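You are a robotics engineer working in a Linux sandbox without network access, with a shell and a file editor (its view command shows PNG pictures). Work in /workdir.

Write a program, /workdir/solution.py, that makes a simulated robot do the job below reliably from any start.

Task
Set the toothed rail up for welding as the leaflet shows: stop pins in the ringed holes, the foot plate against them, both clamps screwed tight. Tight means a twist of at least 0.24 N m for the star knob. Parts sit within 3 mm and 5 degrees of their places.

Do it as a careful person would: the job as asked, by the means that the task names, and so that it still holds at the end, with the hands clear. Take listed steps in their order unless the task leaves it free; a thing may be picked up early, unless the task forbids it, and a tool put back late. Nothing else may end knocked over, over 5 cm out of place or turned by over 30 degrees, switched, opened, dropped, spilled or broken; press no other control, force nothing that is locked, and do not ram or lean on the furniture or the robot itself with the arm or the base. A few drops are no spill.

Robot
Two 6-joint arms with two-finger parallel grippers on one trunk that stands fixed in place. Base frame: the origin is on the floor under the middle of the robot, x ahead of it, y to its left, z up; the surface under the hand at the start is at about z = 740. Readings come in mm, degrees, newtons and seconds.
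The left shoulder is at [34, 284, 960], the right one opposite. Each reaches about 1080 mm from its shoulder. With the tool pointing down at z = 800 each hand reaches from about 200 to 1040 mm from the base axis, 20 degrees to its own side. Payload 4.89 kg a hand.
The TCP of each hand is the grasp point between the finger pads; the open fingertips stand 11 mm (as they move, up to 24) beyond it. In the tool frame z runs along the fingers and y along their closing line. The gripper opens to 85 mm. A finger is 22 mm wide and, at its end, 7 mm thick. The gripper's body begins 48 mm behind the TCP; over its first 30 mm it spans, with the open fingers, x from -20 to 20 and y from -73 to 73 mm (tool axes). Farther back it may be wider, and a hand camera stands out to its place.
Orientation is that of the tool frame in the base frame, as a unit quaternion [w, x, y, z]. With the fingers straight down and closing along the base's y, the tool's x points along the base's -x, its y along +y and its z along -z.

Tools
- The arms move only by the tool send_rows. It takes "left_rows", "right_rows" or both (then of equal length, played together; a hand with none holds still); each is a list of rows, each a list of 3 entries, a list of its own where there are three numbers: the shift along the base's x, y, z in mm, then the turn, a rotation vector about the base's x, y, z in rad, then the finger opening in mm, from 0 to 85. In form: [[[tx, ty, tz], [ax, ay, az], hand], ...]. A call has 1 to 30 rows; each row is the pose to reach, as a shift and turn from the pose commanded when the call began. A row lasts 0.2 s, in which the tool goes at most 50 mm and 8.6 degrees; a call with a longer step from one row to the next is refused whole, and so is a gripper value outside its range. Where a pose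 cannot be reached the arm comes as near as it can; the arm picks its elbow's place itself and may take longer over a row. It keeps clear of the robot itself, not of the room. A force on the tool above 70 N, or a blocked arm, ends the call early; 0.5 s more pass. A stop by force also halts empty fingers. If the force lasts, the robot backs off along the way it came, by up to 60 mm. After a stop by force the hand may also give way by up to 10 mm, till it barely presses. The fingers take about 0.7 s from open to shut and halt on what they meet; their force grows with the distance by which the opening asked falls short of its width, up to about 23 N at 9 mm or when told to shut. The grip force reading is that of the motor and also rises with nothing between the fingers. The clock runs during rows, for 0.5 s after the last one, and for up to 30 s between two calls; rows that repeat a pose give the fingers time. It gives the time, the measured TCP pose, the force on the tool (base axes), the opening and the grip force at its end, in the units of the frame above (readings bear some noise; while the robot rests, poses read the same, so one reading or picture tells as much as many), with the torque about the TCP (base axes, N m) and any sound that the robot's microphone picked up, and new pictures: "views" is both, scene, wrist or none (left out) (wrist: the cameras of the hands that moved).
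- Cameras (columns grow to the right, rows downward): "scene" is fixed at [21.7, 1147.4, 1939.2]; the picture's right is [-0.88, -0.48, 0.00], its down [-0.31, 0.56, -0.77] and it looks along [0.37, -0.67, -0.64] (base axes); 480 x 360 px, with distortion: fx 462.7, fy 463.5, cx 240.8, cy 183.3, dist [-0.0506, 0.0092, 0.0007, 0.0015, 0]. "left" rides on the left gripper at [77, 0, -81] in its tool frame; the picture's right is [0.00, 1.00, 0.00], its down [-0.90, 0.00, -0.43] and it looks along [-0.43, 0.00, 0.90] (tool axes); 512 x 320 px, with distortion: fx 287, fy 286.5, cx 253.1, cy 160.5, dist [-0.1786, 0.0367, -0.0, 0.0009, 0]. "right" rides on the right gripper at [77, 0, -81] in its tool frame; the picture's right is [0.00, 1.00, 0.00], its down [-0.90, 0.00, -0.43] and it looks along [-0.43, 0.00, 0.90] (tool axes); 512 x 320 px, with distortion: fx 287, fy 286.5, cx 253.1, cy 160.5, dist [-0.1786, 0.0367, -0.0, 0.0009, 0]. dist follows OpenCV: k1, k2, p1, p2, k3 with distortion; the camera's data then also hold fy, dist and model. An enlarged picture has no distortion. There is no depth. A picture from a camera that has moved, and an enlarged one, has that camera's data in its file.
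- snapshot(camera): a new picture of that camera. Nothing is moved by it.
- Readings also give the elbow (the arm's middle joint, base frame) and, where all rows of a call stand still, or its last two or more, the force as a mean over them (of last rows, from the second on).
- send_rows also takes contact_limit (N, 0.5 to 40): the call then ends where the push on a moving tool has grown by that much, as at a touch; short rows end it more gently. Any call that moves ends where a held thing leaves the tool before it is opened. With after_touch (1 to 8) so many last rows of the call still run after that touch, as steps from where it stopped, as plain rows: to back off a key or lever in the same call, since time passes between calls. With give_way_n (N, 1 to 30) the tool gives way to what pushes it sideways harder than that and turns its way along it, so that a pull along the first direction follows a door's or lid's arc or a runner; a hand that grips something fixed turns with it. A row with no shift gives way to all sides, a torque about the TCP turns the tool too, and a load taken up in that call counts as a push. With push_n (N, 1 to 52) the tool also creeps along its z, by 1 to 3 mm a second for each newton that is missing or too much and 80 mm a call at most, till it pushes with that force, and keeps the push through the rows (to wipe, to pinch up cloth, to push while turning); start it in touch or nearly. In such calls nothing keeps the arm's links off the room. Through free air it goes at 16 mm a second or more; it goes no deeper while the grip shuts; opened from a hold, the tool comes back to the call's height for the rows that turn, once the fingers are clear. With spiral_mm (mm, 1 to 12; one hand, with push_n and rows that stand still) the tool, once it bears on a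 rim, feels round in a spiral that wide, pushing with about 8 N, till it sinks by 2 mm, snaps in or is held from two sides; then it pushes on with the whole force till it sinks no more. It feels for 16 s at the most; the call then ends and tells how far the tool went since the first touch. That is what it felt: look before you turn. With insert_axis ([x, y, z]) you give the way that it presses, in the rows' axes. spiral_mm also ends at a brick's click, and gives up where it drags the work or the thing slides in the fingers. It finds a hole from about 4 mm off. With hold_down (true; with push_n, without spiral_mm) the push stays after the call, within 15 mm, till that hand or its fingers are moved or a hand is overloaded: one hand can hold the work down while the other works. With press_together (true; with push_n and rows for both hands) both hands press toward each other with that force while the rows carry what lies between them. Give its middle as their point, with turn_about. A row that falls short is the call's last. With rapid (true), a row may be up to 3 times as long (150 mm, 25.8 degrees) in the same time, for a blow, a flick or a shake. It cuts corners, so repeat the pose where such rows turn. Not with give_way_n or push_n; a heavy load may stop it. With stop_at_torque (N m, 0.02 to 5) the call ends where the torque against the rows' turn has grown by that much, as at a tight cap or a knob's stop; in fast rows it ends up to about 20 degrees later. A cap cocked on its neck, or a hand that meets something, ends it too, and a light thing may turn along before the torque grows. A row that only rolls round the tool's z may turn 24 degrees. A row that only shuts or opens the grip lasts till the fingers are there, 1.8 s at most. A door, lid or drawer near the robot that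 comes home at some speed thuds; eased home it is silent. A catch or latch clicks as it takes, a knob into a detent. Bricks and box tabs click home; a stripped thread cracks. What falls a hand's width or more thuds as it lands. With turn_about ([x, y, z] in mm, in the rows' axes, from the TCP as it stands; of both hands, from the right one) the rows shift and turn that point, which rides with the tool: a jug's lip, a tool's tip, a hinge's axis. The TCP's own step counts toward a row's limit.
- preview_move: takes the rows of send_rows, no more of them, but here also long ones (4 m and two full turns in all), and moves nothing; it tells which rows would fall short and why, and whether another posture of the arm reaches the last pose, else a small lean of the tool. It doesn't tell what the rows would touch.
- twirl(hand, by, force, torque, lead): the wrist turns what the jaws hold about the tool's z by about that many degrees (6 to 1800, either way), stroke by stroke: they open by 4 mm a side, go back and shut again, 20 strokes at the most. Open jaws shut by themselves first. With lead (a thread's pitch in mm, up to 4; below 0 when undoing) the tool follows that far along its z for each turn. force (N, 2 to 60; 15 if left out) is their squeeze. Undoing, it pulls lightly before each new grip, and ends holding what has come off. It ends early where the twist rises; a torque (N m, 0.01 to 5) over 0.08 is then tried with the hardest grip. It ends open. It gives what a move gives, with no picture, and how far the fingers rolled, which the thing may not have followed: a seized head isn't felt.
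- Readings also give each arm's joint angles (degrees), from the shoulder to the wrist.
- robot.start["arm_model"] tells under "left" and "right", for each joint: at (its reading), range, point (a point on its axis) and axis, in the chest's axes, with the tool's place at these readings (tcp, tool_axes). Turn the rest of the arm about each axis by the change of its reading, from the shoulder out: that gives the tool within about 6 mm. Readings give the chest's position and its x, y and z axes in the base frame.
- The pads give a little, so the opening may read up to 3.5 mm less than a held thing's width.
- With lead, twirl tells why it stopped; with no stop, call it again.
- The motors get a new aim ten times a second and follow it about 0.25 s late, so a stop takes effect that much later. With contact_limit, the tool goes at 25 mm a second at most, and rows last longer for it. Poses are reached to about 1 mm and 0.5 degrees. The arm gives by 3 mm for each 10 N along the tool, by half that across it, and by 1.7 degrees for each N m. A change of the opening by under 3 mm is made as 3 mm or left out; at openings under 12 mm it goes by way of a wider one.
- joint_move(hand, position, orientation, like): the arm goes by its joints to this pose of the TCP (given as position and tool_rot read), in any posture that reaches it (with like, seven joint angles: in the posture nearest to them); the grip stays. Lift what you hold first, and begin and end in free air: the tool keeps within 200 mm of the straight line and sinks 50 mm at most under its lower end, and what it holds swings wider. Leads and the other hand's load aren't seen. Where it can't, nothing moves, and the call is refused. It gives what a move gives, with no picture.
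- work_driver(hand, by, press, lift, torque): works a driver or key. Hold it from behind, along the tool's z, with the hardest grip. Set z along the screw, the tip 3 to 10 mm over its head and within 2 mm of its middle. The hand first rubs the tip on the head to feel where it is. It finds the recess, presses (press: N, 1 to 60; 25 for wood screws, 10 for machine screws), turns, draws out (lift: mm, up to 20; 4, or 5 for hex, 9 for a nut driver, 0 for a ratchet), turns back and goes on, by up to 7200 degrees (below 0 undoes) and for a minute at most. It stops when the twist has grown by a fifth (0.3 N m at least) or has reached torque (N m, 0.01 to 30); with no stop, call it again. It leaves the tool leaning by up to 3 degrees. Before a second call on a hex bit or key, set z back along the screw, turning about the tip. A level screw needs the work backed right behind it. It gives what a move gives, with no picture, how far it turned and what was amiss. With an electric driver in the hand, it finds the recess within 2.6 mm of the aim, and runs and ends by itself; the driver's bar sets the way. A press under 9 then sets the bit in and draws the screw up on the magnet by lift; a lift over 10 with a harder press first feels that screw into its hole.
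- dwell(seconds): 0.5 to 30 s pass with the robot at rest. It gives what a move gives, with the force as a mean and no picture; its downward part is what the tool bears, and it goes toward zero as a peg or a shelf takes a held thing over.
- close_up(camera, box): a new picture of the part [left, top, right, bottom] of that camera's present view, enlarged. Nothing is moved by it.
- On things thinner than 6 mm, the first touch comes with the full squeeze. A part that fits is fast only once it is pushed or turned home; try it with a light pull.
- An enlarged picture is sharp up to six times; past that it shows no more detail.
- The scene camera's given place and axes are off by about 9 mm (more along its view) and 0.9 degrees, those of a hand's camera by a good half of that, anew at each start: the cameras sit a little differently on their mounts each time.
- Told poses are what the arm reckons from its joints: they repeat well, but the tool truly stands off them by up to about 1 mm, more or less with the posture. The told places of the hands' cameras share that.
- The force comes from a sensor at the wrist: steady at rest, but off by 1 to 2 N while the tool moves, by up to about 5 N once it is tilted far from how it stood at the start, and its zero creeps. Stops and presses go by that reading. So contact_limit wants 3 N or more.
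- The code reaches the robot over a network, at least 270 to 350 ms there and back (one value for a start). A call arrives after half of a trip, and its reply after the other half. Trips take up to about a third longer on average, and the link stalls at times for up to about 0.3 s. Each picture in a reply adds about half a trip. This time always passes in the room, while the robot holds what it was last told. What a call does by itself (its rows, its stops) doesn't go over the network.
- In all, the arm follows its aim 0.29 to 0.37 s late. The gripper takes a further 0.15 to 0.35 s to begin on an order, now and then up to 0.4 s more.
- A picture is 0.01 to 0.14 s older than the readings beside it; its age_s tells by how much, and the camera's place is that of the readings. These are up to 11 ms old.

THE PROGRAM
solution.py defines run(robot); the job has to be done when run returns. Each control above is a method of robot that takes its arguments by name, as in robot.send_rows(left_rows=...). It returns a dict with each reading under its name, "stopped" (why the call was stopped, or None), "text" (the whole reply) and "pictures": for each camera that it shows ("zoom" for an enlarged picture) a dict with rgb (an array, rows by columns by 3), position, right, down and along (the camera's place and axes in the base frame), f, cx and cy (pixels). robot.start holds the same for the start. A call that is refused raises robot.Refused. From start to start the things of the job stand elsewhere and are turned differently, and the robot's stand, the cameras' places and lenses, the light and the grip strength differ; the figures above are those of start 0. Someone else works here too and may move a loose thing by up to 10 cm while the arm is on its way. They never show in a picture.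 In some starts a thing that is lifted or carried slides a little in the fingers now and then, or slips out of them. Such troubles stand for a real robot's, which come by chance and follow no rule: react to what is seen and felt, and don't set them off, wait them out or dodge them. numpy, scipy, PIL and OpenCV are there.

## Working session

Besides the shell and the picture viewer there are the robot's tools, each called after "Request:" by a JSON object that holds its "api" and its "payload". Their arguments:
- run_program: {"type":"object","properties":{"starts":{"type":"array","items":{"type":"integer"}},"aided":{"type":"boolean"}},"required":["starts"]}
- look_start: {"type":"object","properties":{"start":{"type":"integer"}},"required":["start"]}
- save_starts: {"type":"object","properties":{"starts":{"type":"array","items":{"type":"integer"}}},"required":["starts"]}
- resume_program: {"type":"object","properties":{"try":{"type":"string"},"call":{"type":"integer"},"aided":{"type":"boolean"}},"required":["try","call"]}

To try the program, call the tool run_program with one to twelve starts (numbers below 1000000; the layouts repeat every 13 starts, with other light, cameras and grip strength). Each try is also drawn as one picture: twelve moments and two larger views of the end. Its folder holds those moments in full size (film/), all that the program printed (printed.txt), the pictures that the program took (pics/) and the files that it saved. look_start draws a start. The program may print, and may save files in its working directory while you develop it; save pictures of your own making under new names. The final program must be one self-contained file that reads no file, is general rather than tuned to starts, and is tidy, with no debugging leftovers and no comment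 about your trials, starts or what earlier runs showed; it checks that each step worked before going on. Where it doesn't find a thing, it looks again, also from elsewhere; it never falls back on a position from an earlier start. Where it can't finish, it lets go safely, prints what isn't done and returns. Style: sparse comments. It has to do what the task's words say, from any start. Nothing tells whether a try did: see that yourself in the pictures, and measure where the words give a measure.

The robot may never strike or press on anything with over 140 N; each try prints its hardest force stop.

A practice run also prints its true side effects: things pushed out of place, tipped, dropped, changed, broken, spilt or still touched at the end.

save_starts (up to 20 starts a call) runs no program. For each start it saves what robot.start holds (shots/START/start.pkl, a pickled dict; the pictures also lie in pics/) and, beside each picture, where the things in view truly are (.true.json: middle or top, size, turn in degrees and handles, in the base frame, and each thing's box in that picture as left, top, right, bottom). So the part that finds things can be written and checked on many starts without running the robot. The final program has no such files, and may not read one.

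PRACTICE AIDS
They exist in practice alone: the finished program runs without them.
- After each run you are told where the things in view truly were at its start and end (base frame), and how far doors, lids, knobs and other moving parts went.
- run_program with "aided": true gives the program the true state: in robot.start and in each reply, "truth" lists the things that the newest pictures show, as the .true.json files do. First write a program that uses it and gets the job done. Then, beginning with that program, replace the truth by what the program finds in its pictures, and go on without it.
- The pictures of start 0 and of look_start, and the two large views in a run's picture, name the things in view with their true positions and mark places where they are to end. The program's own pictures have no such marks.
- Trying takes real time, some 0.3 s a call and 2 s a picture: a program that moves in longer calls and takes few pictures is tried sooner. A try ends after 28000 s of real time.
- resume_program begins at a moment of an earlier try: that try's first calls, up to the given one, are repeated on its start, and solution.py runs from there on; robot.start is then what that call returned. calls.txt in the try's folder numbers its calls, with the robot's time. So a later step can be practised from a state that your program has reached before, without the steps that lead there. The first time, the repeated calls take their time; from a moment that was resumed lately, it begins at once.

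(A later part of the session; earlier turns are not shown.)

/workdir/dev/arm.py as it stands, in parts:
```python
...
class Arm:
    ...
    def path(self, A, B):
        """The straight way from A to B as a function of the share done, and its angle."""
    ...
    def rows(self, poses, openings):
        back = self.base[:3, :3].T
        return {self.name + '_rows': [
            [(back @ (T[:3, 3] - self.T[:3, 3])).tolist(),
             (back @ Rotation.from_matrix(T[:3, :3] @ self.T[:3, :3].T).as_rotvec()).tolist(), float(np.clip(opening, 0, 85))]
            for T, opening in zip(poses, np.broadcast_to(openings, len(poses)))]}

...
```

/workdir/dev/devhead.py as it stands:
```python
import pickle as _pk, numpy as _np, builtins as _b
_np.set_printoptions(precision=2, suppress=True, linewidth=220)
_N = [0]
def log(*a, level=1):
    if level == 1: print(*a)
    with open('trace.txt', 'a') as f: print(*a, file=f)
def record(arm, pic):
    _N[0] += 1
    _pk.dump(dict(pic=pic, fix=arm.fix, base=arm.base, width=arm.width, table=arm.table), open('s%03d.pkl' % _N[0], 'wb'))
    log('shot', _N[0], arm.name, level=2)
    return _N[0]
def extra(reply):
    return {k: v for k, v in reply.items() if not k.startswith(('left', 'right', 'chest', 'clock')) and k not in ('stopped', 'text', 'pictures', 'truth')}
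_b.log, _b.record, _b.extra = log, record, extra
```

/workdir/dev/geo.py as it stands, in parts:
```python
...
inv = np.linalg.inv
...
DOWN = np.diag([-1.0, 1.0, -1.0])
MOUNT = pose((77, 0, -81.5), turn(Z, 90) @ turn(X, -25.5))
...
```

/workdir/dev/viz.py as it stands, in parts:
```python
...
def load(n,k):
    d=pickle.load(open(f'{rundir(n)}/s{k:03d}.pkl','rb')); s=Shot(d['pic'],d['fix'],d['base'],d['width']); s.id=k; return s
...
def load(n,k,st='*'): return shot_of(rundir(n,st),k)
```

```bash
cd /workdir; ls runs | tail -30; cat dev/viz.py; cat runs/014_start26/trace.txt | cut -c1-230 | head -120
```

```text
002_start8
003_start8
004_start8
005_start8
006_start0
007_start0
007_start5
008_start1
009_start13
009_start14
009_start15
009_start16
009_start17
009_start18
009_start19
009_start20
009_start21
009_start22
009_start23
009_start24
010_start8
011_start8
012_start8
013_start8
014_start26
014_start27
014_start28
014_start29
014_start30
014_start31
from geo import *
import pickle
np.set_printoptions(precision=2,suppress=True,linewidth=200)
def overlay(shot, items, others=(), sc=2, crop=None):
    im=cv2.resize(np.clip(255*(shot.rgb[:,:,::-1]/255)**0.75,0,255).astype(np.uint8),None,fx=sc,fy=sc,interpolation=cv2.INTER_CUBIC)
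    allu=[]
    for k,(part,T) in enumerate(items):
        P,t=part.visible(T,shot,list(others)+[it for j,it in enumerate(items) if j!=k])
        U=(shot.project(put(T,P))+.5)*sc-.5; allu.append(U)
        for u in U: cv2.circle(im,tuple(np.round(u*16).astype(int)),12,[(0,255,0),(255,255,0),(255,0,255),(0,128,255)][k%4],-1,cv2.LINE_AA,4)
    if crop and len(allu[0]):
        c=(allu[0].min(0)+allu[0].max(0))/2
        im=cv2.getRectSubPix(im,crop,tuple(map(float,np.round(c))))
    return im
def tile(ims,cols,f='/tmp/a.png',sc=1):
    H=max(i.shape[0] for i in ims);W=max(i.shape[1] for i in ims)
    ims=[cv2.copyMakeBorder(i,0,H-i.shape[0],0,W-i.shape[1],0) for i in ims]
    while len(ims)%cols: ims.append(np.zeros_like(ims[0]))
    m=np.vstack([np.hstack(ims[i:i+cols]) for i in range(0,len(ims),cols)])
    cv2.imwrite(f,m if sc==1 else cv2.resize(m,None,fx=sc,fy=sc,interpolation=cv2.INTER_AREA))
def rectify(shot,T,x0,x1,y0,y1,ppm,grid=10):
    xs=np.arange(x0,x1,1/ppm); ys=np.arange(y1,y0,-1/ppm)
    G=np.stack(np.meshgrid(xs,ys),-1); P=np.concatenate([G,np.zeros(G.shape[:2]+(1,))],-1)
    im=np.clip(255*(np.clip(shot.sample(shot.project(put(T,P)))[:,:,::-1],0,255)/255)**.7,0,255).astype(np.uint8).copy()
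    if grid:
        for x in np.arange(np.ceil(x0/grid)*grid,x1,grid):
            cv2.putText(im,'%d'%x,(int((x-x0)*ppm)-8,10),0,.35,(255,255,255))
            for y in np.arange(np.ceil(y0/grid)*grid,y1,grid):
                cv2.drawMarker(im,(int(round((x-x0)*ppm)),int(round((y1-y)*ppm))),(255,255,0),0,5)
        for y in np.arange(np.ceil(y0/grid)*grid,y1,grid): cv2.putText(im,'%d'%y,(0,int((y1-y)*ppm)+4),0,.35,(255,255,255))
    return im
import glob,builtins
builtins.log=lambda *a,level=1: print(*a) if level==1 else None
def rundir(n): return glob.glob(f'/workdir/runs/{n:03d}_*')[0]
def load(n,k):
    d=pickle.load(open(f'{rundir(n)}/s{k:03d}.pkl','rb')); s=Shot(d['pic'],d['fix'],d['base'],d['width']); s.id=k; return s
def dataset(st):
    d=glob.glob(f'/workdir/runs/*_start{st}')[0] if isinstance(st,int) else st
    return d,pickle.load(open(d+'/info.pkl','rb'))
def shot_of(d,k):
    p=pickle.load(open(f'{d}/s{k:03d}.pkl','rb')); s=Shot(p['pic'],p['fix'],p['base'],p['width'],p.get('table')); s.id=k; return s
def bgr(s): return np.clip(s.rgb[:,:,::-1],0,255).astype(np.uint8).copy()
def rundir(n,st='*'): return sorted(glob.glob(f'/workdir/runs/{n:03d}_start{st}'))[0]
def load(n,k,st='*'): return shot_of(rundir(n,st),k)
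send right 9 {} [-136.24 -215.54   30.86] F [0.2, 0.1, -0.5] [-0.01, 0.03, -0.01] w 85.3  {}
send left 8 {} [  66.42 -221.74   18.41] F [-0.2, 0.9, -0.3] [-0.14, -0.01, -0.01] w 85.3  {}
shot 1 left
send left 7 {} [ -11.81   19.73 -146.95] F [-1.3, -0.7, 0.4] [0.08, -0.16, 0.11] w 85.3  {}
shot 2 left
send left 11 {} [ 90.19 -17.25 -20.03] F [-1.0, 0.7, -0.4] [-0.1, -0.1, -0.01] w 85.3  {}
shot 3 left
send left 10 {} [-13.03  11.35  39.57] F [-0.5, 0.6, -0.2] [-0.11, -0.07, 0.02] w 85.3  {}
shot 4 left
send left 18 {} [ 30.49   5.61 -60.31] F [-0.1, 0.3, -0.3] [-0.04, 0.0, -0.02] w 85.3  {}
shot 5 left
send left 18 {} [-33.92  11.29  30.93] F [-0.5, -0.2, 0.1] [0.03, -0.08, 0.02] w 85.3  {}
shot 6 left
send left 10 {} [ -4.   -29.4   37.92] F [-0.8, 0.5, -0.1] [-0.08, -0.12, -0.01] w 85.3  {}
shot 7 left
calibration [-2.3  -1.52 -0.1   0.15 -0.27  0.01  4.67 -2.91  0.69  0.05 -0.05  0.08  0.15] 0.12473908429789685 18
send left 10 {} [ -42.38  -31.6  -147.45] F [-1.0, 0.2, 0.4] [-0.03, -0.15, 0.01] w 11.9  {}
send left 9 {'contact_limit': 4} [  0.   0. -16.] F [-0.5, 0.4, 0.8] [-0.04, -0.08, 0.0] w 11.9 stopped in row 8 (left hand): the force on the tool changed by as much as was asked; the commanded pose now lies on the row's line, as
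shot 8 left
calibration [-2.3  -1.53  0.37  0.19 -0.27  0.04 -0.02 -0.02  0.06  0.02  0.01 -0.04  0.15] 0.1286548952860232 18
send left 5 {} [  0.   0. 100.] F [-0.6, -0.2, 0.2] [0.0, -0.11, -0.02] w 85.3  {}
send left 9 {} [151.47 150.26 125.1 ] F [-1.5, 0.1, 0.2] [-0.02, -0.24, 0.02] w 85.3  {}
shot 9 left
send left 7 {} [-34.7  179.96   6.75] F [-1.0, 0.1, -0.1] [-0.01, -0.16, 0.01] w 85.3  {}
shot 10 left
send left 5 {} [-117.57    0.06    6.76] F [-0.8, 0.9, 0.3] [-0.11, -0.11, 0.0] w 85.3  {}
shot 11 left
send left 9 {} [-213.66  150.1    19.89] F [-0.7, 0.1, 0.0] [-0.01, -0.12, 0.0] w 85.3  {}
send right 15 {} [ 183.79  464.88 -130.86] F [-1.6, 0.2, 0.6] [-0.04, -0.21, 0.0] w 85.3  {}
shot 12 right
send right 11 {} [ 90.89 -17.78 -19.6 ] F [-0.2, -0.1, -0.7] [0.01, -0.04, 0.01] w 85.3  {}
shot 13 right
send right 10 {} [-13.27  11.54  39.53] F [-0.9, 0.7, -0.9] [-0.1, -0.16, -0.02] w 85.3  {}
shot 14 right
send right 18 {} [ 30.5    5.65 -60.26] F [0.8, 0.0, -0.5] [0.01, 0.13, 0.01] w 85.3  {}
shot 15 right
send right 18 {} [-33.87  11.28  30.99] F [-0.3, -0.2, 0.4] [0.03, -0.03, -0.03] w 85.3  {}
shot 16 right
send right 10 {} [ -3.95 -29.49  37.84] F [0.3, 0.2, -0.3] [-0.02, 0.04, 0.0] w 85.3  {}
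shot 17 right
calibration [-0.57  0.35  1.33  0.28  0.09  0.43 -0.65 -2.1   0.3   0.02 -0.06 -0.13  0.22] 0.11581756689728635 18
send right 10 {} [ -41.53  -26.08 -147.81] F [-0.1, 0.2, -0.1] [-0.03, -0.02, 0.0] w 12.5  {}
send right 9 {'contact_limit': 4} [  0.   0. -16.] F [-0.1, 0.5, -0.3] [-0.07, -0.03, 0.0] w 12.5 stopped in row 7 (right hand): the force on the tool changed by as much as was asked; the commanded pose now lies on the row's line,
shot 18 right
calibration [-0.57  0.35  2.02  0.33  0.09  0.48 -0.02 -0.03  0.08  0.01  0.   -0.06  0.22] 0.12384885031947819 18
send right 5 {} [  0.   0. 100.] F [-0.3, 0.2, -0.6] [-0.03, -0.04, -0.03] w 84.7  {}
send right 9 {} [ 151.53 -149.7   125.05] F [-0.6, 0.3, -0.2] [-0.05, -0.09, -0.01] w 84.7  {}
shot 19 right
send right 7 {} [ -34.62 -179.92    6.51] F [-0.2, 0.6, -0.3] [-0.11, -0.02, 0.0] w 84.7  {}
shot 20 right
send right 5 {} [-117.65    0.05    6.66] F [0.9, 0.3, -0.8] [-0.04, 0.15, 0.01] w 84.7  {}
shot 21 right
leaflet [960.35  35.43 -84.55] 0.9994996421879373
seen leaflet [1056.42   44.59  872.69]
seen plate holder [743.96 238.32 751.19]
seen pin block [ 817.37 -265.44  751.19]
seen batten [ 710.81 -328.84  744.19]
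seen batten [1116.85  657.1   744.19]
seen stop pin [ 905.45 -168.42  752.19]
seen stop pin [ 878.33 -308.14  752.19]
seen stop pin [ 990.67 -352.03  758.29]
seen clamp [ 689.88 -359.28  746.95]
seen clamp [ 593.67 -106.09  751.19]
seen foot plate [631.55 234.22 756.19]
seen star knob [ 657.78 -303.41  752.69]
seen star knob [ 580.24 -199.11  752.69]
send right 14 {} [ 211.78  139.27 -156.73] F [-0.7, 0.3, -0.8] [-0.04, -0.12, 0.0] w 84.7  {}
shot 22 right
send right 8 {} [-27.76 102.53 -20.25] F [-0.2, 0.0, 0.4] [-0.01, 0.0, -0.01] w 84.7  {}
shot 23 right
examined stop pin [ 901.7  -171.06  752.01  -25.35   87.35   25.36] [1.42 0.65 0.66 0.19 0.82 0.3  0.79 0.18] [22, 23]
plan stop pin False 0.9 [-17.83   0.    16.     0.    90.     0.  ] (36, 36)
send right 14 {} [ 37.45 -44.21 -58.31] F [-0.2, 0.6, -0.3] [-0.1, -0.03, 0.0] w 36.0  {}
shot 24 right
take stop pin off [-0.5  -0.27 -0.    0.    0.   -0.48] q 0.47 24
send right 2 {} [ -0.47  -0.31 -14.97] F [-0.8, 0.5, -0.4] [-0.07, -0.12, 0.0] w 36.0  {}
send right 6 {'contact_limit': 5} [  0.   0. -20.] F [-0.1, 0.6, -0.6] [-0.09, -0.02, 0.01] w 36.0  {}
send right 2 {} [0. 0. 0.] F [-0.1, 0.8, -0.8] [-0.09, -0.02, 0.01] w 23.5  {}
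shot 25 right
gripped 23.5 [-0.1  0.8 -0.8] 25
send right 6 {} [ 0.  0. 30.] F [-0.2, 0.1, -1.6] [-0.01, -0.04, -0.01] w 23.5  {}
shot 26 right
SLID stop pin [-0.45  0.14  0.51 -0.    2.4   0.04] [0.46 0.63 0.65] 23.5 26
send right 11 {} [-259.64 -106.79   15.24] F [0.5, 0.4, -1.6] [-0.06, 0.06, 0.01] w 23.5  {}
send right 2 {} [  0.     0.   -33.96] F [-1.5, 5.5, 12.0] [-0.22, -0.06, -0.01] w 23.5  {}
shot 27 right
SLID stop pin [-0.3  -0.   -0.71  0.    7.84  0.02] [0.21 0.59 0.69] 23.5 27
send right 2 {} [ 0.    0.   24.95] F [-0.1, 0.3, -1.9] [-0.02, -0.02, 0.0] w 23.2  {}
send right 3 {} [-0.82 -3.95  2.  ] F [-0.6, 0.5, -2.1] [-0.04, -0.1, 0.01] w 23.2  {}
send right 2 {} [  0.     0.   -33.96] F [-1.0, 10.6, 16.7] [-0.08, -0.1, 0.02] w 23.5  {}
shot 28 right
SLID stop pin [-1.41  0.01 -1.48  0.   15.95  0.01] [0.13 0.25 0.77] 23.5 28
send right 2 {} [ 0.    0.   27.86] F [-0.5, 0.6, -1.9] [-0.07, -0.09, 0.0] w 23.5  {}
send right 4 {} [-0.54 -5.47  2.62] F [-1.4, 1.5, -2.6] [-0.11, -0.21, -0.03] w 23.5  {}
send right 2 {} [  0.     0.   -33.96] F [-1.1, 0.8, -2.0] [-0.05, -0.2, -0.01] w 23.5  {}
shot 29 right
SLID stop pin [-0.75 -0.04 -0.06 -0.    4.29 -0.01] [0.29 0.59 0.39] 23.5 29
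send right 2 {} [1.37 0.31 0.78] F [-1.6, 0.3, -2.8] [0.08, -0.26, -0.06] w 23.5  {}
send right 5 {'contact_limit': 4} [ 0.  0. -8.] F [-1.3, 1.3, -0.8] [-0.03, -0.21, 0.0] w 23.5 stopped in row 5 (right hand): the force on the tool changed by as much as was asked; the commanded pose now lies on the row's line, as
shot 30 right
in hand stop pin [-0.03 -0.04 -0.   -0.    0.07 -0.  ] [0.42 0.44 0.45] 23.5 30
seat stop pin [-1.83 -0.46  0.04 -0.14  0.26  0.18]
send right 3 {} [0.   0.   6.17] F [-1.4, 0.8, -3.2] [0.04, -0.22, -0.06] w 23.5  {}
send right 2 {} [ 0.    0.   36.75] F [-1.0, 1.2, -2.9] [-0.02, -0.18, -0.03] w 23.5  {}
send right 1 {} [-0.04 -0.04  1.  ] F [-1.4, 1.1, -2.9] [-0.02, -0.22, -0.06] w 23.5  {}
send right 2 {} [  0.     0.   -34.95] F [-1.6, 1.3, -2.6] [-0.06, -0.25, -0.05] w 23.5  {}
shot 31 right
in hand stop pin [-0.03  0.02 -0.01 -0.   -0.   -0.01] [0.55 0.55 0.55] 23.5 31
send right 2 {} [ 0.    0.   33.82] F [-1.5, 0.6, -3.4] [0.07, -0.23, -0.05] w 23.5  {}
send right 1 {} [-0.01 -0.36  0.01] F [-1.6, 0.7, -2.8] [0.02, -0.25, -0.07] w 23.5  {}
send right 2 {} [  0.     0.   -33.96] F [-1.5, 1.6, -2.5] [-0.1, -0.23, -0.04] w 23.5  {}
shot 32 right
in hand stop pin [-0.02  0.01 -0.   -0.    0.01 -0.01] [0.54 0.55 0.5 ] 23.5 32
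send right 2 {} [ 0.    0.   34.16] F [-1.8, 1.1, -2.9] [-0.02, -0.27, -0.09] w 23.5  {}
send right 1 {} [0.06 0.06 0.  ] F [-1.5, 1.2, -3.0] [-0.04, -0.23, -0.07] w 23.5  {}
send right 2 {} [  0.     0.   -33.96] F [-1.7, 0.6, -2.6] [0.0, -0.26, -0.07] w 23.5  {}
shot 33 right
in hand stop pin [-0.01 -0.01 -0.   -0.   -0.01 -0.01] [0.56 0.56 0.53] 23.5 33
send right 2 {} [-0.06 -0.06 -4.99] F [-1.4, 0.7, -2.6] [0.01, -0.22, -0.05] w 23.5  {}
send right 5 {'contact_limit': 4} [ 0.  0. -8.] F [-1.2, 1.1, -1.4] [0.01, -0.19, 0.01] w 23.5 stopped in row 5 (right hand): the force on the tool changed by as much as was asked; the commanded pose now lies on the row's line, as
```

View /workdir/runs/014_start26/film.png

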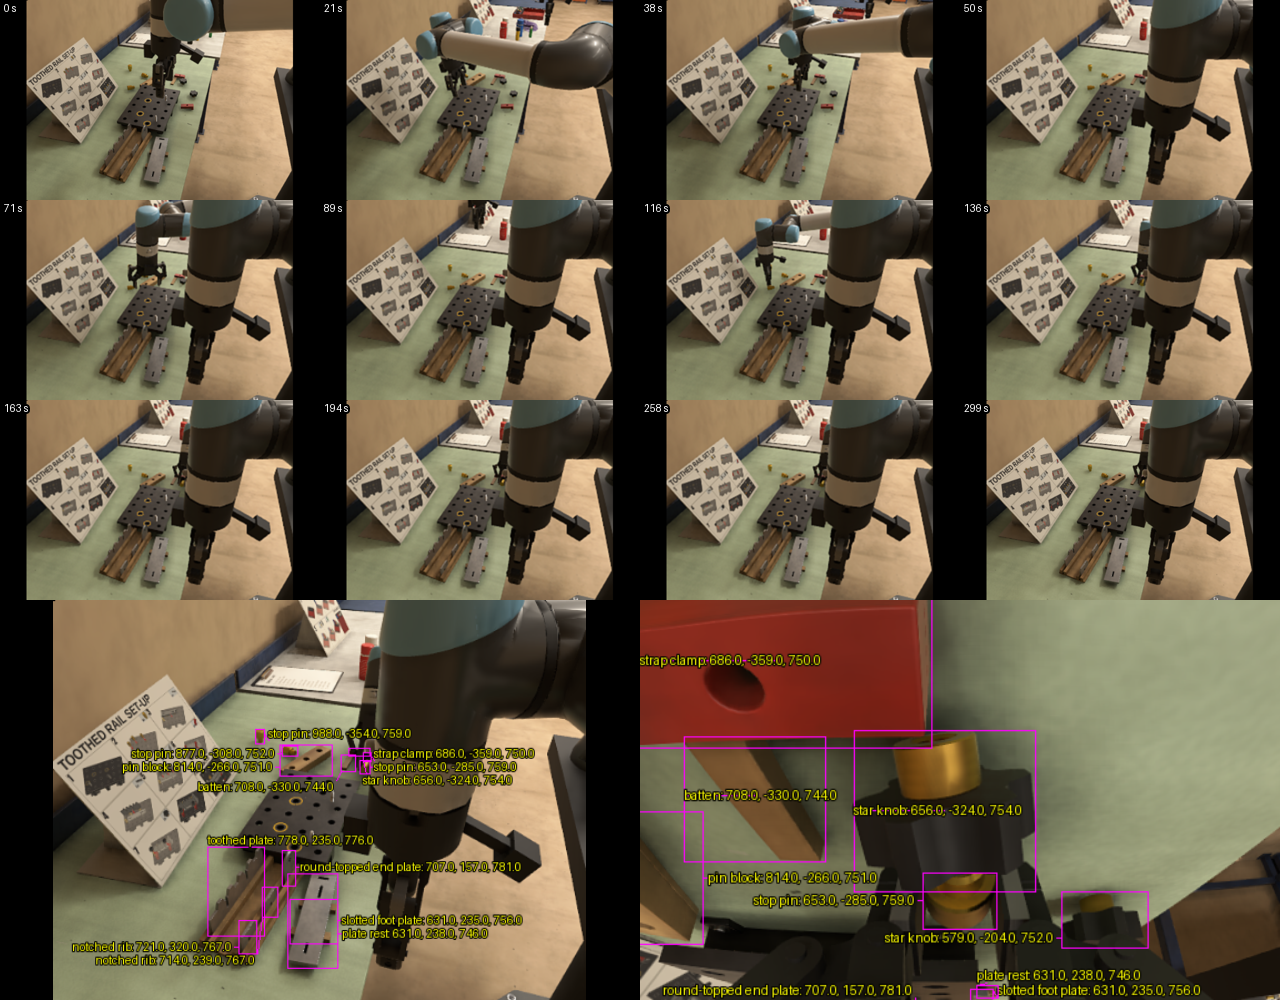

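```bash
cd /workdir; grep -n "plan toothed" -A 48 runs/014_start31/trace.txt | cut -c1-200 | grep -v "^[0-9]*-shot"; grep -h "^seat\|^spiral" runs/014_start{27,28,29,30,31}/trace.txt | cut -c1-80
```

```text
206:plan toothed plate True 0.2 [ -5.     0.    41.62   0.   180.     0.  ] (17, 17)
207-send left 13 {} [175.34 266.19 -71.17] F [0.2, 1.0, 0.1] [-0.13, 0.0, -0.01] w 17.1  {}
208-send left 2 {} [  0.    -0.   -22.06] F [0.1, 0.8, 0.3] [-0.11, 0.0, -0.01] w 17.1  {}
210-take toothed plate off [ 0.07 -0.51  0.    0.01 -0.02 -0.03] q 0.76 54
211-send left 3 {} [  0.09  -0.38 -15.01] F [0.0, 0.5, 0.0] [-0.07, 0.0, 0.01] w 17.1  {}
212-send left 6 {'contact_limit': 5} [  0.   0. -20.] F [0.0, 0.0, 0.2] [0.01, 0.01, -0.01] w 17.1  {}
213-send left 2 {} [0. 0. 0.] F [0.8, -0.2, 0.0] [0.0, 0.01, -0.05] w 4.7  {}
215-gripped 4.7 [ 0.8 -0.2  0. ] 55
216-send left 6 {} [ 0.  0. 30.] F [0.4, 0.9, -3.9] [-0.14, 0.05, -0.03] w 4.7  {}
218-SLID toothed plate [-0.93 -0.05 -0.54  0.03 -0.88 -0.08] [0.66 0.72 0.73] 4.7 56
219-send left 1 {} [0.   0.   7.15] F [0.4, 0.7, -3.8] [-0.1, 0.06, -0.01] w 4.7  {}
220-send left 11 {} [-110.3  -259.65   31.21] F [0.2, 0.5, -3.2] [-0.08, 0.02, -0.01] w 4.7  {}
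221-send left 2 {} [  0.     0.   -20.68] F [-0.4, 0.9, -3.2] [-0.11, -0.07, 0.0] w 4.7  {}
223-SLID toothed plate [-0.27  0.1   1.29  0.06  0.82 -0.17] [0.53 0.61 0.61] 4.7 57
224-send left 2 {} [-0.15  0.51 -3.71] F [-0.1, 0.6, -3.4] [-0.09, -0.03, 0.0] w 4.7  {}
225-send left 7 {'contact_limit': 4} [  0.   0. -12.] F [0.5, 1.6, -2.0] [0.04, 0.06, -0.01] w 4.7 stopped in row 5 (left hand): the force on the tool changed by as much as was asked; the commanded po
227-in hand toothed plate [-0.03  0.05  0.04  0.04  0.04 -0.08] [0.61 0.61 0.61] 4.7 58
228-seat toothed plate [-0.74  0.49  6.53  0.19  0.24  0.2 ]
229-send left 3 {} [0.   0.   5.48] F [-0.1, 0.8, -3.8] [-0.11, -0.03, -0.02] w 4.7  {}
230-send left 2 {} [ 0.    0.   23.86] F [0.3, 0.6, -3.8] [-0.08, 0.01, -0.02] w 4.7  {}
231-send left 1 {} [-0.07  0.04  1.12] F [-0.1, 0.9, -3.8] [-0.12, -0.01, -0.02] w 4.7  {}
232-send left 2 {} [  0.     0.   -21.73] F [0.4, 1.0, -3.0] [-0.15, 0.05, -0.01] w 4.7  {}
234-in hand toothed plate [ 0.02 -0.    0.03  0.03  0.02 -0.02] [0.64 0.64 0.63] 4.7 59
235-send left 3 {} [-0.09  0.13 -5.04] F [0.1, 0.7, -2.7] [-0.09, 0.01, 0.0] w 4.7  {}
236-send left 7 {'contact_limit': 4} [  0.   0. -12.] F [-0.5, 1.5, -3.4] [-0.04, -0.03, 0.02] w 4.7 stopped in row 5 (left hand): the force on the tool changed by as much as was asked; the commanded 
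238-in hand toothed plate [-0.02  0.02  0.01  0.03  0.05 -0.04] [0.66 0.66 0.66] 4.7 60
239-seat toothed plate [-0.5   0.37  6.33 -0.14 -0.   -0.19]
240-send left 3 {'push_n': 8, 'spiral_mm': 3, 'insert_axis': [0, 0, -1]} [0. 0. 0.] F [1.1, -0.1, -1.7] [-0.08, 0.03, -0.02] w 4.7 stopped in row 3 (left hand): it sank and bears again, or is held fro
242-in hand toothed plate [-0.07 -0.06 -0.04  0.02 -0.01  0.05] [0.62 0.66 0.68] 4.7 61
243-spiral [-1.47 -5.8   0.22 -0.07 -0.55 -0.27]
244-send left 2 {} [0. 0. 0.] F [0.2, 0.8, 0.0] [-0.12, 0.03, -0.02] w 16.7  {}
245-send left 6 {} [ 0.  0. 40.] F [0.3, 0.8, -0.3] [-0.11, 0.02, -0.01] w 16.7  {}
246-send left 1 {} [ 0.    0.   16.17] F [-0.1, 0.7, -0.2] [-0.11, -0.01, -0.01] w 16.7  {}
247-send left 14 {} [51.93  0.01 82.83] F [-0.1, 0.8, -0.1] [-0.13, 0.0, 0.01] w 85.2  {}
249-send left 6 {} [-114.8    -0.16  -19.94] F [0.7, 0.5, 0.1] [-0.07, 0.09, -0.03] w 85.2  {}
251-measured toothed plate [-13.41 -18.14   8.9   -0.33  -0.63  -0.14] q 0.64 [62, 63]
252-plan end plate True 0.8 [  0.     0.    47.61 127.28 127.28   0.  ] (60, 60)
253-send left 10 {} [ 159.71  155.07 -100.88] F [0.0, 0.7, -0.1] [-0.13, 0.01, 0.01] w 60.5  {}
254-send left 1 {} [  0.     0.   -11.12] F [-0.1, 0.8, 0.0] [-0.12, -0.01, 0.0] w 60.5  {}
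seat stop pin [-0.87  0.45  1.    0.29  0.23 -0.05]
seat stop pin [ 0.97  0.26  0.16  0.14 -0.84 -0.07]
seat stop pin [ 0.76 -0.14  0.32 -0.11 -0.89  0.03]
seat foot plate [ 0.3   0.46  0.06  0.09  0.03 -0.28]
seat toothed plate [-0.15  0.24 -0.12  0.07  0.19  0.11]
seat end plate [ 0.28 -0.92 -0.92 -0.03 -0.05 -0.07]
seat rib [ 0.56 -0.45  0.11 -0.32 -0.08  0.12]
seat rib [ 0.35 -0.39  0.02 -0.11 -0.13  0.04]
seat clamp [-0.17  0.65  0.    0.07 -0.27  0.21]
seat clamp [-0.29  0.07 -0.65 -0.02 -0.23  0.09]
seat star knob [ 0.09  0.23 -0.26 -0.2   0.12 -0.22]
seat star knob [-0.12  0.56  0.15 -0.01  0.04 -0.  ]
seat stop pin [-0.44  0.36  1.07  0.24  0.06 -0.14]
seat stop pin [-0.33  0.04  0.62  0.06 -0.21 -0.18]
seat stop pin [-0.85  0.05  1.29 -0.02  0.67  0.22]
seat foot plate [-0.17  0.39 -0.26  0.09  0.19 -0.16]
seat toothed plate [-0.1   0.43  0.26 -0.19 -0.15  0.07]
seat end plate [ 0.36 -0.34 -0.13 -0.22 -0.01  0.04]
seat rib [ 0.42 -0.2  -0.17 -0.26  0.22  0.23]
seat rib [ 0.5  -0.34 19.43 -0.25  0.05  0.15]
seat rib [ 0.52 -0.44 19.59 -0.26  0.05  0.12]
spiral [-0.18  1.41 -0.16 -0.01 -0.23  0.08]
seat clamp [ 0.65 -0.3   0.01 -0.22 -0.08  0.14]
seat clamp [ 0.14 -0.18  0.19 -0.08 -0.03 -0.08]
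seat star knob [ 0.42  0.06 -0.14  0.26 -0.09  0.15]
seat star knob [-0.06  0.27 -0.34  0.12 -0.02 -0.26]
seat stop pin [-0.03  0.32  0.71 -0.02 -0.12  0.15]
seat stop pin [ 0.59 -0.07  0.12  0.06 -0.12 -0.07]
seat stop pin [ 0.58  0.11 12.46  0.05 -0.03 -0.15]
seat stop pin [ 0.63 -0.19  8.94  0.02 -0.01 -0.14]
spiral [-0.83 -0.3   1.05  0.46 -0.3   0.55]
seat foot plate [0.04 0.22 0.3  0.22 0.26 0.19]
seat toothed plate [ 0.41  0.53 -1.13 -0.09  0.1   0.  ]
seat end plate [ 0.07 -0.79 -1.64 -0.19 -0.09  0.13]
seat rib [ 0.26 -0.15  0.12  0.08  0.06 -0.01]
seat rib [ 0.35  0.23 -0.03 -0.11  0.12 -0.03]
seat clamp [ 0.19 -0.3   0.13 -0.   -0.27  0.35]
seat clamp [-1.03  0.24  0.96 -0.02  0.4   0.18]
seat star knob [-0.27  0.15  0.02  0.08 -0.21 -0.05]
seat star knob [-0.22 -0.06 -0.14 -0.04  0.15  0.15]
seat stop pin [ 0.71  0.32  0.83 -0.09 -0.73  0.08]
seat stop pin [-0.32  0.26 13.61 -0.2   0.01  0.12]
seat stop pin [-0.21  0.42 13.35 -0.21 -0.01  0.12]
spiral [-1.04  0.26  1.05  0.62 -0.46  0.77]
seat stop pin [-0.01 -0.14 13.64 -0.12 -0.11 -0.11]
seat stop pin [-0.06  0.17 13.9  -0.13 -0.1  -0.1 ]
spiral [-1.18  0.17  0.95  0.43 -0.68  0.42]
seat foot plate [ 0.06  0.37  0.05 -0.07 -0.02 -0.14]
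seat toothed plate [ 0.23 -0.08  0.62 -0.24 -0.14  0.07]
seat end plate [ 0.05 -0.52 -0.74 -0.09 -0.24  0.06]
seat rib [-0.12 -0.13 -0.72 -0.15 -0.32  0.13]
seat rib [ 0.46  0.3  -0.84  0.04 -0.    0.22]
seat clamp [-0.21 -0.03  0.3   0.15 -0.26  0.13]
seat clamp [-0.15 -0.46  0.06 -0.06  0.07 -0.13]
seat star knob [-0.75  0.38 -0.11 -0.03 -0.01  0.06]
seat star knob [-0.71  0.48  0.33 -0.09  0.02  0.01]
seat stop pin [-0.27 -0.04  1.02  0.18 -0.07  0.18]
seat stop pin [-0.71 -0.34  1.1  -0.36  0.13 -0.06]
seat stop pin [-1.06  0.04  1.2   0.29  0.68 -0.32]
seat foot plate [ 0.45 -0.01  0.26 -0.04 -0.08 -0.04]
seat toothed plate [-0.74  0.49  6.53  0.19  0.24  0.2 ]
seat toothed plate [-0.5   0.37  6.33 -0.14 -0.   -0.19]
spiral [-1.47 -5.8   0.22 -0.07 -0.55 -0.27]
seat end plate [ 0.54 -0.99  5.27 -0.26 -0.14  0.17]
seat end plate [ 0.39 -0.52  5.45 -0.21 -0.17 -0.31]
spiral [-2.55 -0.65 -1.46  7.4  -0.28  1.14]
seat rib [ 0.69  0.17 -0.48 -0.36 -0.3   0.35]
seat rib [ 0.2  -0.69 40.71 -0.35 -0.12  0.03]
seat rib [-0.2  -0.46 40.58 -0.34 -0.11  0.03]
spiral [-0.01 -0.01 20.59 -0.21 -0.08  0.04]
seat rib [ 0.11  0.12 20.86 -0.28 -0.07  0.07]
spiral [ 1.88  0.23 -1.46  0.   -0.17  0.11]
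seat clamp [ 0.04  0.32 -1.25  0.15  0.28 -0.27]
seat clamp [ 0.11 -0.4   0.11 -0.19  0.18 -0.13]
seat clamp [ 0.01 -0.12  0.06 -0.06  0.19  0.34]
seat star knob [ 0.03  0.23 -0.21 -0.12 -0.07  0.07]
seat star knob [-0.51  0.27 -0.16  0.06 -0.04  0.13]
```

```bash
cd /workdir/dev; cat > /tmp/q.py <<'E'
import sys; sys.path.insert(0,'/workdir/dev')
from viz import *
for k in list(range(54,66))+[70,71,72,73]:
    s=load(14,k,31); T=s.told@inv(MOUNT)
    R=T[:3,:3]@DOWN.T
    print(k,T[:3,3],np.degrees(Rotation.from_matrix(R).as_rotvec()))
E
python3 /tmp/q.py; sed -n 1,12p /workdir/runs/014_start31/calls.txt | cut -c1-250; grep -n "quantis\|round" /workdir/dev/e*.py | head
```

```text
54 [841.55 346.22 828.19] [ -0.54  -0.12 -62.14]
55 [841.85 346.19 793.37] [ -0.54  -0.1  -62.2 ]
56 [841.94 346.34 822.97] [ -0.54  -0.1  -62.13]
57 [731.72  86.96 841.37] [  0.05   0.46 -89.56]
58 [731.66  88.   834.28] [ -0.29  -0.15 -89.71]
59 [731.68  86.86 843.01] [ -0.42  -0.29 -89.71]
60 [731.79  87.97 834.1 ] [ -0.74  -0.18 -90.15]
61 [725.59  89.32 827.92] [ -1.09  -0.67 -90.17]
62 [778.23  89.98 966.32] [-0.31 12.44  0.13]
63 [662.83  90.03 947.38] [ -0.11 -12.06   0.05]
64 [822.38 244.76 833.72] [-0.21 -0.3  27.65]
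65 [822.47 244.45 799.41] [-0.22 -0.29 27.66]
70 [732.41  -7.95 838.61] [ -0.91  -0.26 -90.08]
71 [729.39 -11.74 831.3 ] [ -1.01  -0.61 -88.64]
72 [785.19 317.39 821.02] [-0.66  0.53 27.52]
73 [785.07 317.33 787.41] [-0.17  0.33 28.03]
1 2.8 s send_rows
2 6.3 s send_rows
3 6.6 s snapshot
4 9.1 s send_rows
5 9.4 s snapshot
6 12.7 s send_rows
7 12.9 s snapshot
8 16.0 s send_rows
9 16.3 s snapshot
10 21.0 s send_rows
11 21.3 s snapshot
12 26.0 s send_rows
```

```bash
cd /workdir; cp solution.py dev/solution_014.py; cat > solution.py <<'E'
import numpy as np
from scipy.spatial.transform import Rotation
np.set_printoptions(precision=2, suppress=True, linewidth=200)
def run(robot):
    def cam():
        p = robot.snapshot(camera='left')['pictures']['left']
        R = np.stack([p['right'], p['down'], p['along']], 1)
        M = Rotation.from_euler('z', 90, degrees=True).as_matrix() @ Rotation.from_euler('x', -25.5, degrees=True).as_matrix()
        Rt = R @ M.T
        return np.array(p['position']) - Rt @ [77, 0, -81.5], np.degrees(Rotation.from_matrix(Rt @ np.diag([-1, 1, -1.0])).as_rotvec())
    robot.send_rows(left_rows=[[[30 * k, -10 * k, -30 * k], [0, 0, 0], 85] for k in range(1, 6)])
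    p0, r0 = cam(); cp = np.zeros(3); cr = np.zeros(3)
    def go(rows, tag):
        nonlocal cp, cr
        r = robot.send_rows(left_rows=[[list(map(float, a)), np.radians(b).tolist(), 85] for a, b in rows])
        cp = cp + rows[-1][0]; cr = cr + rows[-1][1]
        p, q = cam()
        print(tag, 'cmd', cp, cr, 'act', p - p0, q - r0, 'err', p - p0 - cp, q - r0 - cr, 'read', np.array(r['left_position']) - p)
    z = np.zeros(3)
    for d in (2.0, 2.3, 2.6, 3.3, 4.4, -7.7, 0.2, 0.2, 0.2, 0.2, 0.4, 0.6, 0.8, 1.4):
        go([(np.array([0, d, 0]), z)], 'y%.1f' % d)
    for d in (0.3, 0.3, 0.3, 0.3):
        go([(np.array([5, 5, 5]), z), (np.array([5, 5, 5]), z), (np.array([d, d, d]), z)], 'jog')
    for d in (0.1, 0.1, 0.3, 0.7, 1.2, 2.3):
        go([(z, np.array([0, 0, d]))], 'rz%.1f' % d)
E
```

```text
(no output)
```

Request:
{"api": "run_program", "payload": {"starts": [8], "aided": true}}

```text
start 8: the program ran to its end; ended at 42 s after 50 calls; force stops 0; side effects: none; picture: runs/015_start8/film.png
truly, at the start (base frame, mm): stop pin middle [837.0, -164.0, 759.0], turned 116.0 degrees; stop pin middle [905.0, -302.0, 759.0], turned -72.0 degrees; stop pin middle [960.0, -374.0, 759.0], turned 72.0 degrees; slotted foot plate middle [631.0, 294.0, 756.0], turned -90.0 degrees; toothed plate middle [818.0, 345.0, 776.0], turned -82.0 degrees; notched rib middle [743.0, 415.0, 767.0], turned -82.0 degrees; notched rib middle [755.0, 334.0, 767.0], turned -82.0 degrees; round-topped end plate middle [767.0, 253.0, 781.0], turned -82.0 degrees; strap clamp middle [615.0, -226.0, 750.0], turned -69.0 degrees; strap clamp middle [637.0, -282.0, 750.0], turned -69.0 degrees; star knob middle [819.0, -99.0, 752.0], turned 25.0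 degrees; star knob middle [662.0, -427.0, 752.0], turned 174.0 degrees; batten middle [646.0, -247.0, 744.0], turned -69.0 degrees; pin block middle [788.0, -270.0, 751.0], turned -90.0 degrees; plate rest middle [631.0, 297.0, 746.0], turned -90.0 degrees; plate holder middle [787.0, 338.0, 751.0], turned -82.0 degrees
truly, at the end (base frame, mm): stop pin middle [837.0, -164.0, 759.0], turned 116.0 degrees; stop pin middle [905.0, -302.0, 759.0], turned -72.0 degrees; stop pin middle [960.0, -374.0, 759.0], turned 72.0 degrees; slotted foot plate middle [631.0, 294.0, 756.0], turned -90.0 degrees; toothed plate middle [818.0, 345.0, 776.0], turned -82.0 degrees; notched rib middle [743.0, 415.0, 767.0], turned -82.0 degrees; notched rib middle [755.0, 334.0, 767.0], turned -82.0 degrees; round-topped end plate middle [767.0, 253.0, 781.0], turned -82.0 degrees; strap clamp middle [615.0, -226.0, 750.0], turned -69.0 degrees; strap clamp middle [637.0, -282.0, 750.0], turned -69.0 degrees; star knob middle [819.0, -99.0, 752.0], turned 25.0 degrees; star knob middle [662.0, -427.0, 752.0], turned 174.0 degrees; plate rest middle [631.0, 297.0, 746.0], turned -90.0 degrees; batten middle [646.0, -247.0, 744.0], turned -69.0 degrees; plate holder middle [787.0, 338.0, 751.0], turned -82.0 degrees; pin block middle [788.0, -270.0, 751.0], turned -90.0 degrees
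0.26] [-0.02 -0.04  0.02] err [-0.44 -0.3  -0.26] [-0.02 -0.04  0.02] read [ 0.46 -0.19  0.27]
y0.2 cmd [0.  7.5 0. ] [0. 0. 0.] act [-0.44  7.   -0.26] [-0.02 -0.04  0.02] err [-0.44 -0.5  -0.26] [-0.02 -0.04  0.02] read [ 0.46 -0.19  0.27]
y0.2 cmd [0.  7.7 0. ] [0. 0. 0.] act [-0.04  8.11 -0.26] [-0.   -0.04  0.01] err [-0.04  0.41 -0.26] [-0.   -0.04  0.01] read [ 0.56 -0.09  0.27]
y0.4 cmd [0.  8.1 0. ] [0. 0. 0.] act [-0.04  8.01 -0.26] [ 0.   -0.04  0.01] err [-0.04 -0.09 -0.26] [ 0.   -0.04  0.01] read [ 0.56 -0.1   0.37]
y0.6 cmd [0.  8.7 0. ] [0. 0. 0.] act [-0.23  9.09 -0.25] [-0.02 -0.04  0.01] err [-0.23  0.39 -0.25] [-0.02 -0.04  0.01] read [ 0.55 -0.08  0.17]
y0.8 cmd [0.  9.5 0. ] [0. 0. 0.] act [-0.24  9.09 -0.26] [-0.02 -0.04  0.01] err [-0.24 -0.41 -0.26] [-0.02 -0.04  0.01] read [ 0.56 -0.07  0.17]
y1.4 cmd [ 0.  10.9  0. ] [0. 0. 0.] act [ 0.16 11.47 -0.26] [-0.03 -0.04  0.01] err [ 0.16  0.57 -0.26] [-0.03 -0.04  0.01] read [ 0.46 -0.25  0.07]
jog cmd [ 0.3 11.2  0.3] [0. 0. 0.] act [ 0.15 11.27  0.05] [-0.02 -0.04  0.  ] err [-0.15  0.07 -0.25] [-0.02 -0.04  0.  ] read [ 0.47 -0.36 -0.14]
jog cmd [ 0.6 11.5  0.6] [0. 0. 0.] act [ 1.16 11.38 -0.04] [-0.01 -0.04 -0.01] err [ 0.56 -0.12 -0.64] [-0.01 -0.04 -0.01] read [ 0.55 -0.06  0.15]
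jog cmd [ 0.9 11.8  0.9] [0. 0. 0.] act [ 0.66 12.41  0.57] [-0.01 -0.05  0.01] err [-0.24  0.61 -0.33] [-0.01 -0.05  0.01] read [ 0.56 -0.29  0.04]
jog cmd [ 1.2 12.1  1.2] [0. 0. 0.] act [ 0.87 12.62  1.27] [ 0.   -0.05  0.01] err [-0.33  0.52  0.07] [ 0.   -0.05  0.01] read [ 0.45 -0.2   0.44]
rz0.1 cmd [ 1.2 12.1  1.2] [0.  0.  0.1] act [ 0.85 12.62  1.25] [ 0.   -0.04  0.01] err [-0.35  0.52  0.05] [ 0.   -0.04 -0.09] read [ 0.47 -0.2   0.46]
rz0.1 cmd [ 1.2 12.1  1.2] [0.  0.  0.2] act [ 0.86 12.62  1.26] [ 0.   -0.04  0.01] err [-0.34  0.52  0.06] [ 0.   -0.04 -0.19] read [ 0.45 -0.2   0.45]
rz0.3 cmd [ 1.2 12.1  1.2] [0.  0.  0.5] act [ 0.66 12.7   1.56] [ 0.01 -0.04  0.51] err [-0.54  0.6   0.36] [ 0.01 -0.04  0.01] read [ 0.65 -0.28  0.25]
rz0.7 cmd [ 1.2 12.1  1.2] [0.  0.  1.2] act [ 0.64 12.57  1.54] [ 0.   -0.04  1.02] err [-0.56  0.47  0.34] [ 0.   -0.04 -0.18] read [ 0.68 -0.16  0.27]
rz1.2 cmd [ 1.2 12.1  1.2] [0.  0.  2.4] act [ 0.78 12.57  1.25] [-0.02 -0.04  2.45] err [-0.42  0.47  0.05] [-0.02 -0.04  0.05] read [ 0.54 -0.15  0.46]
rz2.3 cmd [ 1.2 12.1  1.2] [0.  0.  4.7] act [ 0.65 12.46  1.35] [-0.01 -0.05  4.46] err [-0.55  0.36  0.15] [-0.01 -0.05 -0.24] read [ 0.66 -0.04  0.46]
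```

```bash
cd /workdir; head -9 runs/015_start8/printed.txt | cut -c1-130; python3 - <<'E'
import pickle,glob
s=pickle.load(open(sorted(glob.glob('/workdir/shots/*/start.pkl'))[0],'rb'))
print(s['text'][:1500])
E
```

```text
y2.0 cmd [0. 2. 0.] [0. 0. 0.] act [0.25 2.53 0.15] [ 0.01 -0.04  0.01] err [0.25 0.53 0.15] [ 0.01 -0.04  0.01] read [ 0.67 -0.41
y2.3 cmd [0.  4.3 0. ] [0. 0. 0.] act [-0.44  4.28 -0.04] [-0.02 -0.04  0.01] err [-0.44 -0.02 -0.04] [-0.02 -0.04  0.01] read [ 0
y2.6 cmd [0.  6.9 0. ] [0. 0. 0.] act [-0.05  6.37  0.05] [-0.01 -0.04 -0.  ] err [-0.05 -0.53  0.05] [-0.01 -0.04 -0.  ] read [ 0
y3.3 cmd [ 0.  10.2  0. ] [0. 0. 0.] act [-0.01  9.69 -0.04] [-0.01 -0.05  0.  ] err [-0.01 -0.51 -0.04] [-0.01 -0.05  0.  ] read 
y4.4 cmd [ 0.  14.6  0. ] [0. 0. 0.] act [ 0.76 14.38 -0.26] [-0.01 -0.04 -0.  ] err [ 0.76 -0.22 -0.26] [-0.01 -0.04 -0.  ] read 
y-7.7 cmd [0.  6.9 0. ] [0. 0. 0.] act [-0.44  6.91 -0.26] [-0.01 -0.04  0.02] err [-0.44  0.01 -0.26] [-0.01 -0.04  0.02] read [ 
y0.2 cmd [0.  7.1 0. ] [0. 0. 0.] act [-0.44  7.   -0.26] [-0.02 -0.04  0.02] err [-0.44 -0.1  -0.26] [-0.02 -0.04  0.02] read [ 0
y0.2 cmd [0.  7.3 0. ] [0. 0. 0.] act [-0.44  7.   -0.26] [-0.02 -0.04  0.02] err [-0.44 -0.3  -0.26] [-0.02 -0.04  0.02] read [ 0
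y0.2 cmd [0.  7.5 0. ] [0. 0. 0.] act [-0.44  7.   -0.26] [-0.02 -0.04  0.02] err [-0.44 -0.5  -0.26] [-0.02 -0.04  0.02] read [ 0
clock: 0.0
left_position: [525.2, 196.2, 1111.9]
left_tool_rot: [0.0, -0.001, 1.0, 0.0]
left_contact_force: [0.0, 0.0, 0.0]
left_wrist_torque: [0.0, 0.0, 0.0]
left_gripper_width: 85.2
left_gripper_force: 0.0
left_joint angles: [10.7, 1.1, 0.0, 93.5, 94.6, 90.0, 10.7]
left_elbow: [66.0, 411.9, 1384.9]
right_position: [648.7, -336.5, 1006.2]
right_tool_rot: [0.0, -0.001, 1.0, 0.0]
right_contact_force: [0.0, 0.0, 0.0]
right_wrist_torque: [0.0, 0.0, 0.0]
right_gripper_width: 85.2
right_gripper_force: 0.1
right_joint angles: [-5.0, 14.6, 0.0, 93.7, 108.3, 90.0, -5.0]
right_elbow: [167.0, -422.0, 1370.9]
chest position: [-0.1, 0.0, 960.0]
chest axes: [[1.0, 0.0004, 0.0], [-0.0004, 1.0, 0.0], [0.0, 0.0, 1.0]]
```

```bash
cd /workdir/dev; cp job.py job_old.py; cp work.py work_old.py; cat build.py; ls ../runs/014_start27 | grep -v "^s[0-9]"; grep -h "^measured\|^holder \[" ../runs/014_start{27,28,29,30,31}/trace.txt | cut -c1-110; grep -h "^examined" ../runs/014_start{27,28,29,30,31}/trace.txt | awk -F'[][]' '{split($4,a," "); m=0;q=0; for(i=1;i<=length(a);i+=2) if(a[i]>m){m=a[i];q=a[i+1]}; printf "%s %s/%s; ", $1,m,q}' | sed 's/examined //g'; echo;  grep -h "^take" ../runs/014_start{27,28,29,30,31}/trace.txt | awk '{printf "%s %s; ", $2, $(NF-1)}'
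```

```text
import sys,re
final='--final' in sys.argv
mods=[a for a in sys.argv[1:] if not a.startswith('--')]
out=[] if final else [open('/workdir/dev/devhead.py').read()]
for m in mods:
    L=open(f'/workdir/dev/{m}.py').read().split('\n')
    L=[l for l in L if not re.match(r'from \w+ import \*',l)]
    if final: L=[l for l in L if not l.endswith('# dev')]
    out.append('\n'.join(L).strip('\n')+'\n')
open('/workdir/solution.py','w').write('\n\n'.join(out))
calls.txt
film
film.png
pics
printed.txt
solution.py
trace.txt
holder [650.2  335.82 739.89  -0.07  -0.07 112.06] q 0.66 [43, 44]
measured foot plate [-13.57 -11.49   0.48   0.07  -0.22  -0.02] q 0.90 [52, 53]
measured toothed plate [-13.7  -11.12   8.22   0.3   -0.    -0.02] q 0.76 [59, 60]
holder [707.29 371.32 740.39  -0.03  -0.06  96.53] q 0.70 [43, 44]
measured foot plate [-13.23 -11.38   0.05  -0.14   0.04   0.12] q 0.90 [52, 53]
measured toothed plate [-12.8  -11.81   8.34  -0.26  -0.03   0.18] q 0.72 [59, 60]
holder [675.1  269.68 739.78  -0.08  -0.06  79.13] q 0.57 [46, 47]
measured foot plate [-14.08 -12.14   0.99  -0.01  -0.17   0.25] q 0.76 [55, 56]
measured toothed plate [-14.06 -11.88   7.93  -0.07   0.06   0.28] q 0.65 [62, 63]
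holder [633.63 216.58 739.89   0.03   0.01  65.24] q 0.69 [49, 50]
measured foot plate [-13.39 -11.68   0.39  -0.21  -0.12   0.03] q 0.89 [58, 59]
measured toothed plate [-13.31 -11.77   8.94  -0.35  -0.4    0.25] q 0.71 [66, 67]
holder [813.31 331.25 739.49  -0.1   -0.08 117.83] q 0.54 [43, 44]
measured foot plate [-13.49 -12.03   0.73  -0.33  -0.21   0.09] q 0.77 [52, 53]
measured toothed plate [-13.41 -18.14   8.9   -0.33  -0.63  -0.14] q 0.64 [62, 63]
holder [813.04 331.49 739.51  -0.14  -0.05 117.83] q 0.72 [77, 78]
stop pin  1.57/0.64; stop pin  1.57/0.64; stop pin  1.52/0.61; foot plate  1.72/0.82; clamp  1.73/0.82; clamp  1.69/0.83; star knob  1.57/0.67; star knob  1.46/0.6; stop pin  1.6/0.66; stop pin  1.62/0.67; stop pin  1.61/0.67; foot plate  1.69/0.78; clamp  1.75/0.82; clamp  1.77/0.88; star knob  1.47/0.6; star knob  1.49/0.6; stop pin  1.58/0.64; stop pin  1.55/0.61; stop pin  1.54/0.6; foot plate  1.58/0.68; clamp  1.74/0.82; clamp  1.73/0.81; star knob  1.45/0.55; star knob  1.42/0.57; stop pin  1.5/0.56; stop pin  1.5/0.57; stop pin  1.52/0.6; foot plate  1.67/0.78; clamp  1.57/0.66; clamp  1.69/0.79; star knob  1.37/0.49; star knob  1.36/0.48; stop pin  1.53/0.65; stop pin  1.57/0.64; stop pin  1.6/0.67; foot plate  1.54/0.67; clamp  1.71/0.79; clamp  1.71/0.79; clamp  1.73/0.83; star knob  1.43/0.56; star knob  1.5/0.62; 
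stop 0.58; stop 0.62; stop 0.63; foot 0.79; toothed 0.88; end 0.62; rib 0.73; rib 0.71; clamp 0.76; clamp 0.76; star 0.55; star 0.53; stop 0.67; stop 0.62; stop 0.64; foot 0.82; toothed 0.82; end 0.75; rib 0.69; rib 0.71; clamp 0.76; clamp 0.79; star 0.51; star 0.53; stop 0.61; stop 0.59; stop 0.61; foot 0.74; toothed 0.77; end 0.68; rib 0.66; rib 0.61; clamp 0.80; clamp 0.83; star 0.54; star 0.55; stop 0.51; stop 0.59; stop 0.60; foot 0.83; toothed 0.89; end 0.76; rib 0.79; rib 0.76; clamp 0.66; clamp 0.72; star 0.45; star 0.46; stop 0.66; stop 0.65; stop 0.68; foot 0.69; toothed 0.76; end 0.64; rib 0.62; rib 0.56; clamp 0.71; clamp 0.74; clamp 0.83; star 0.56; star 0.58; 
```

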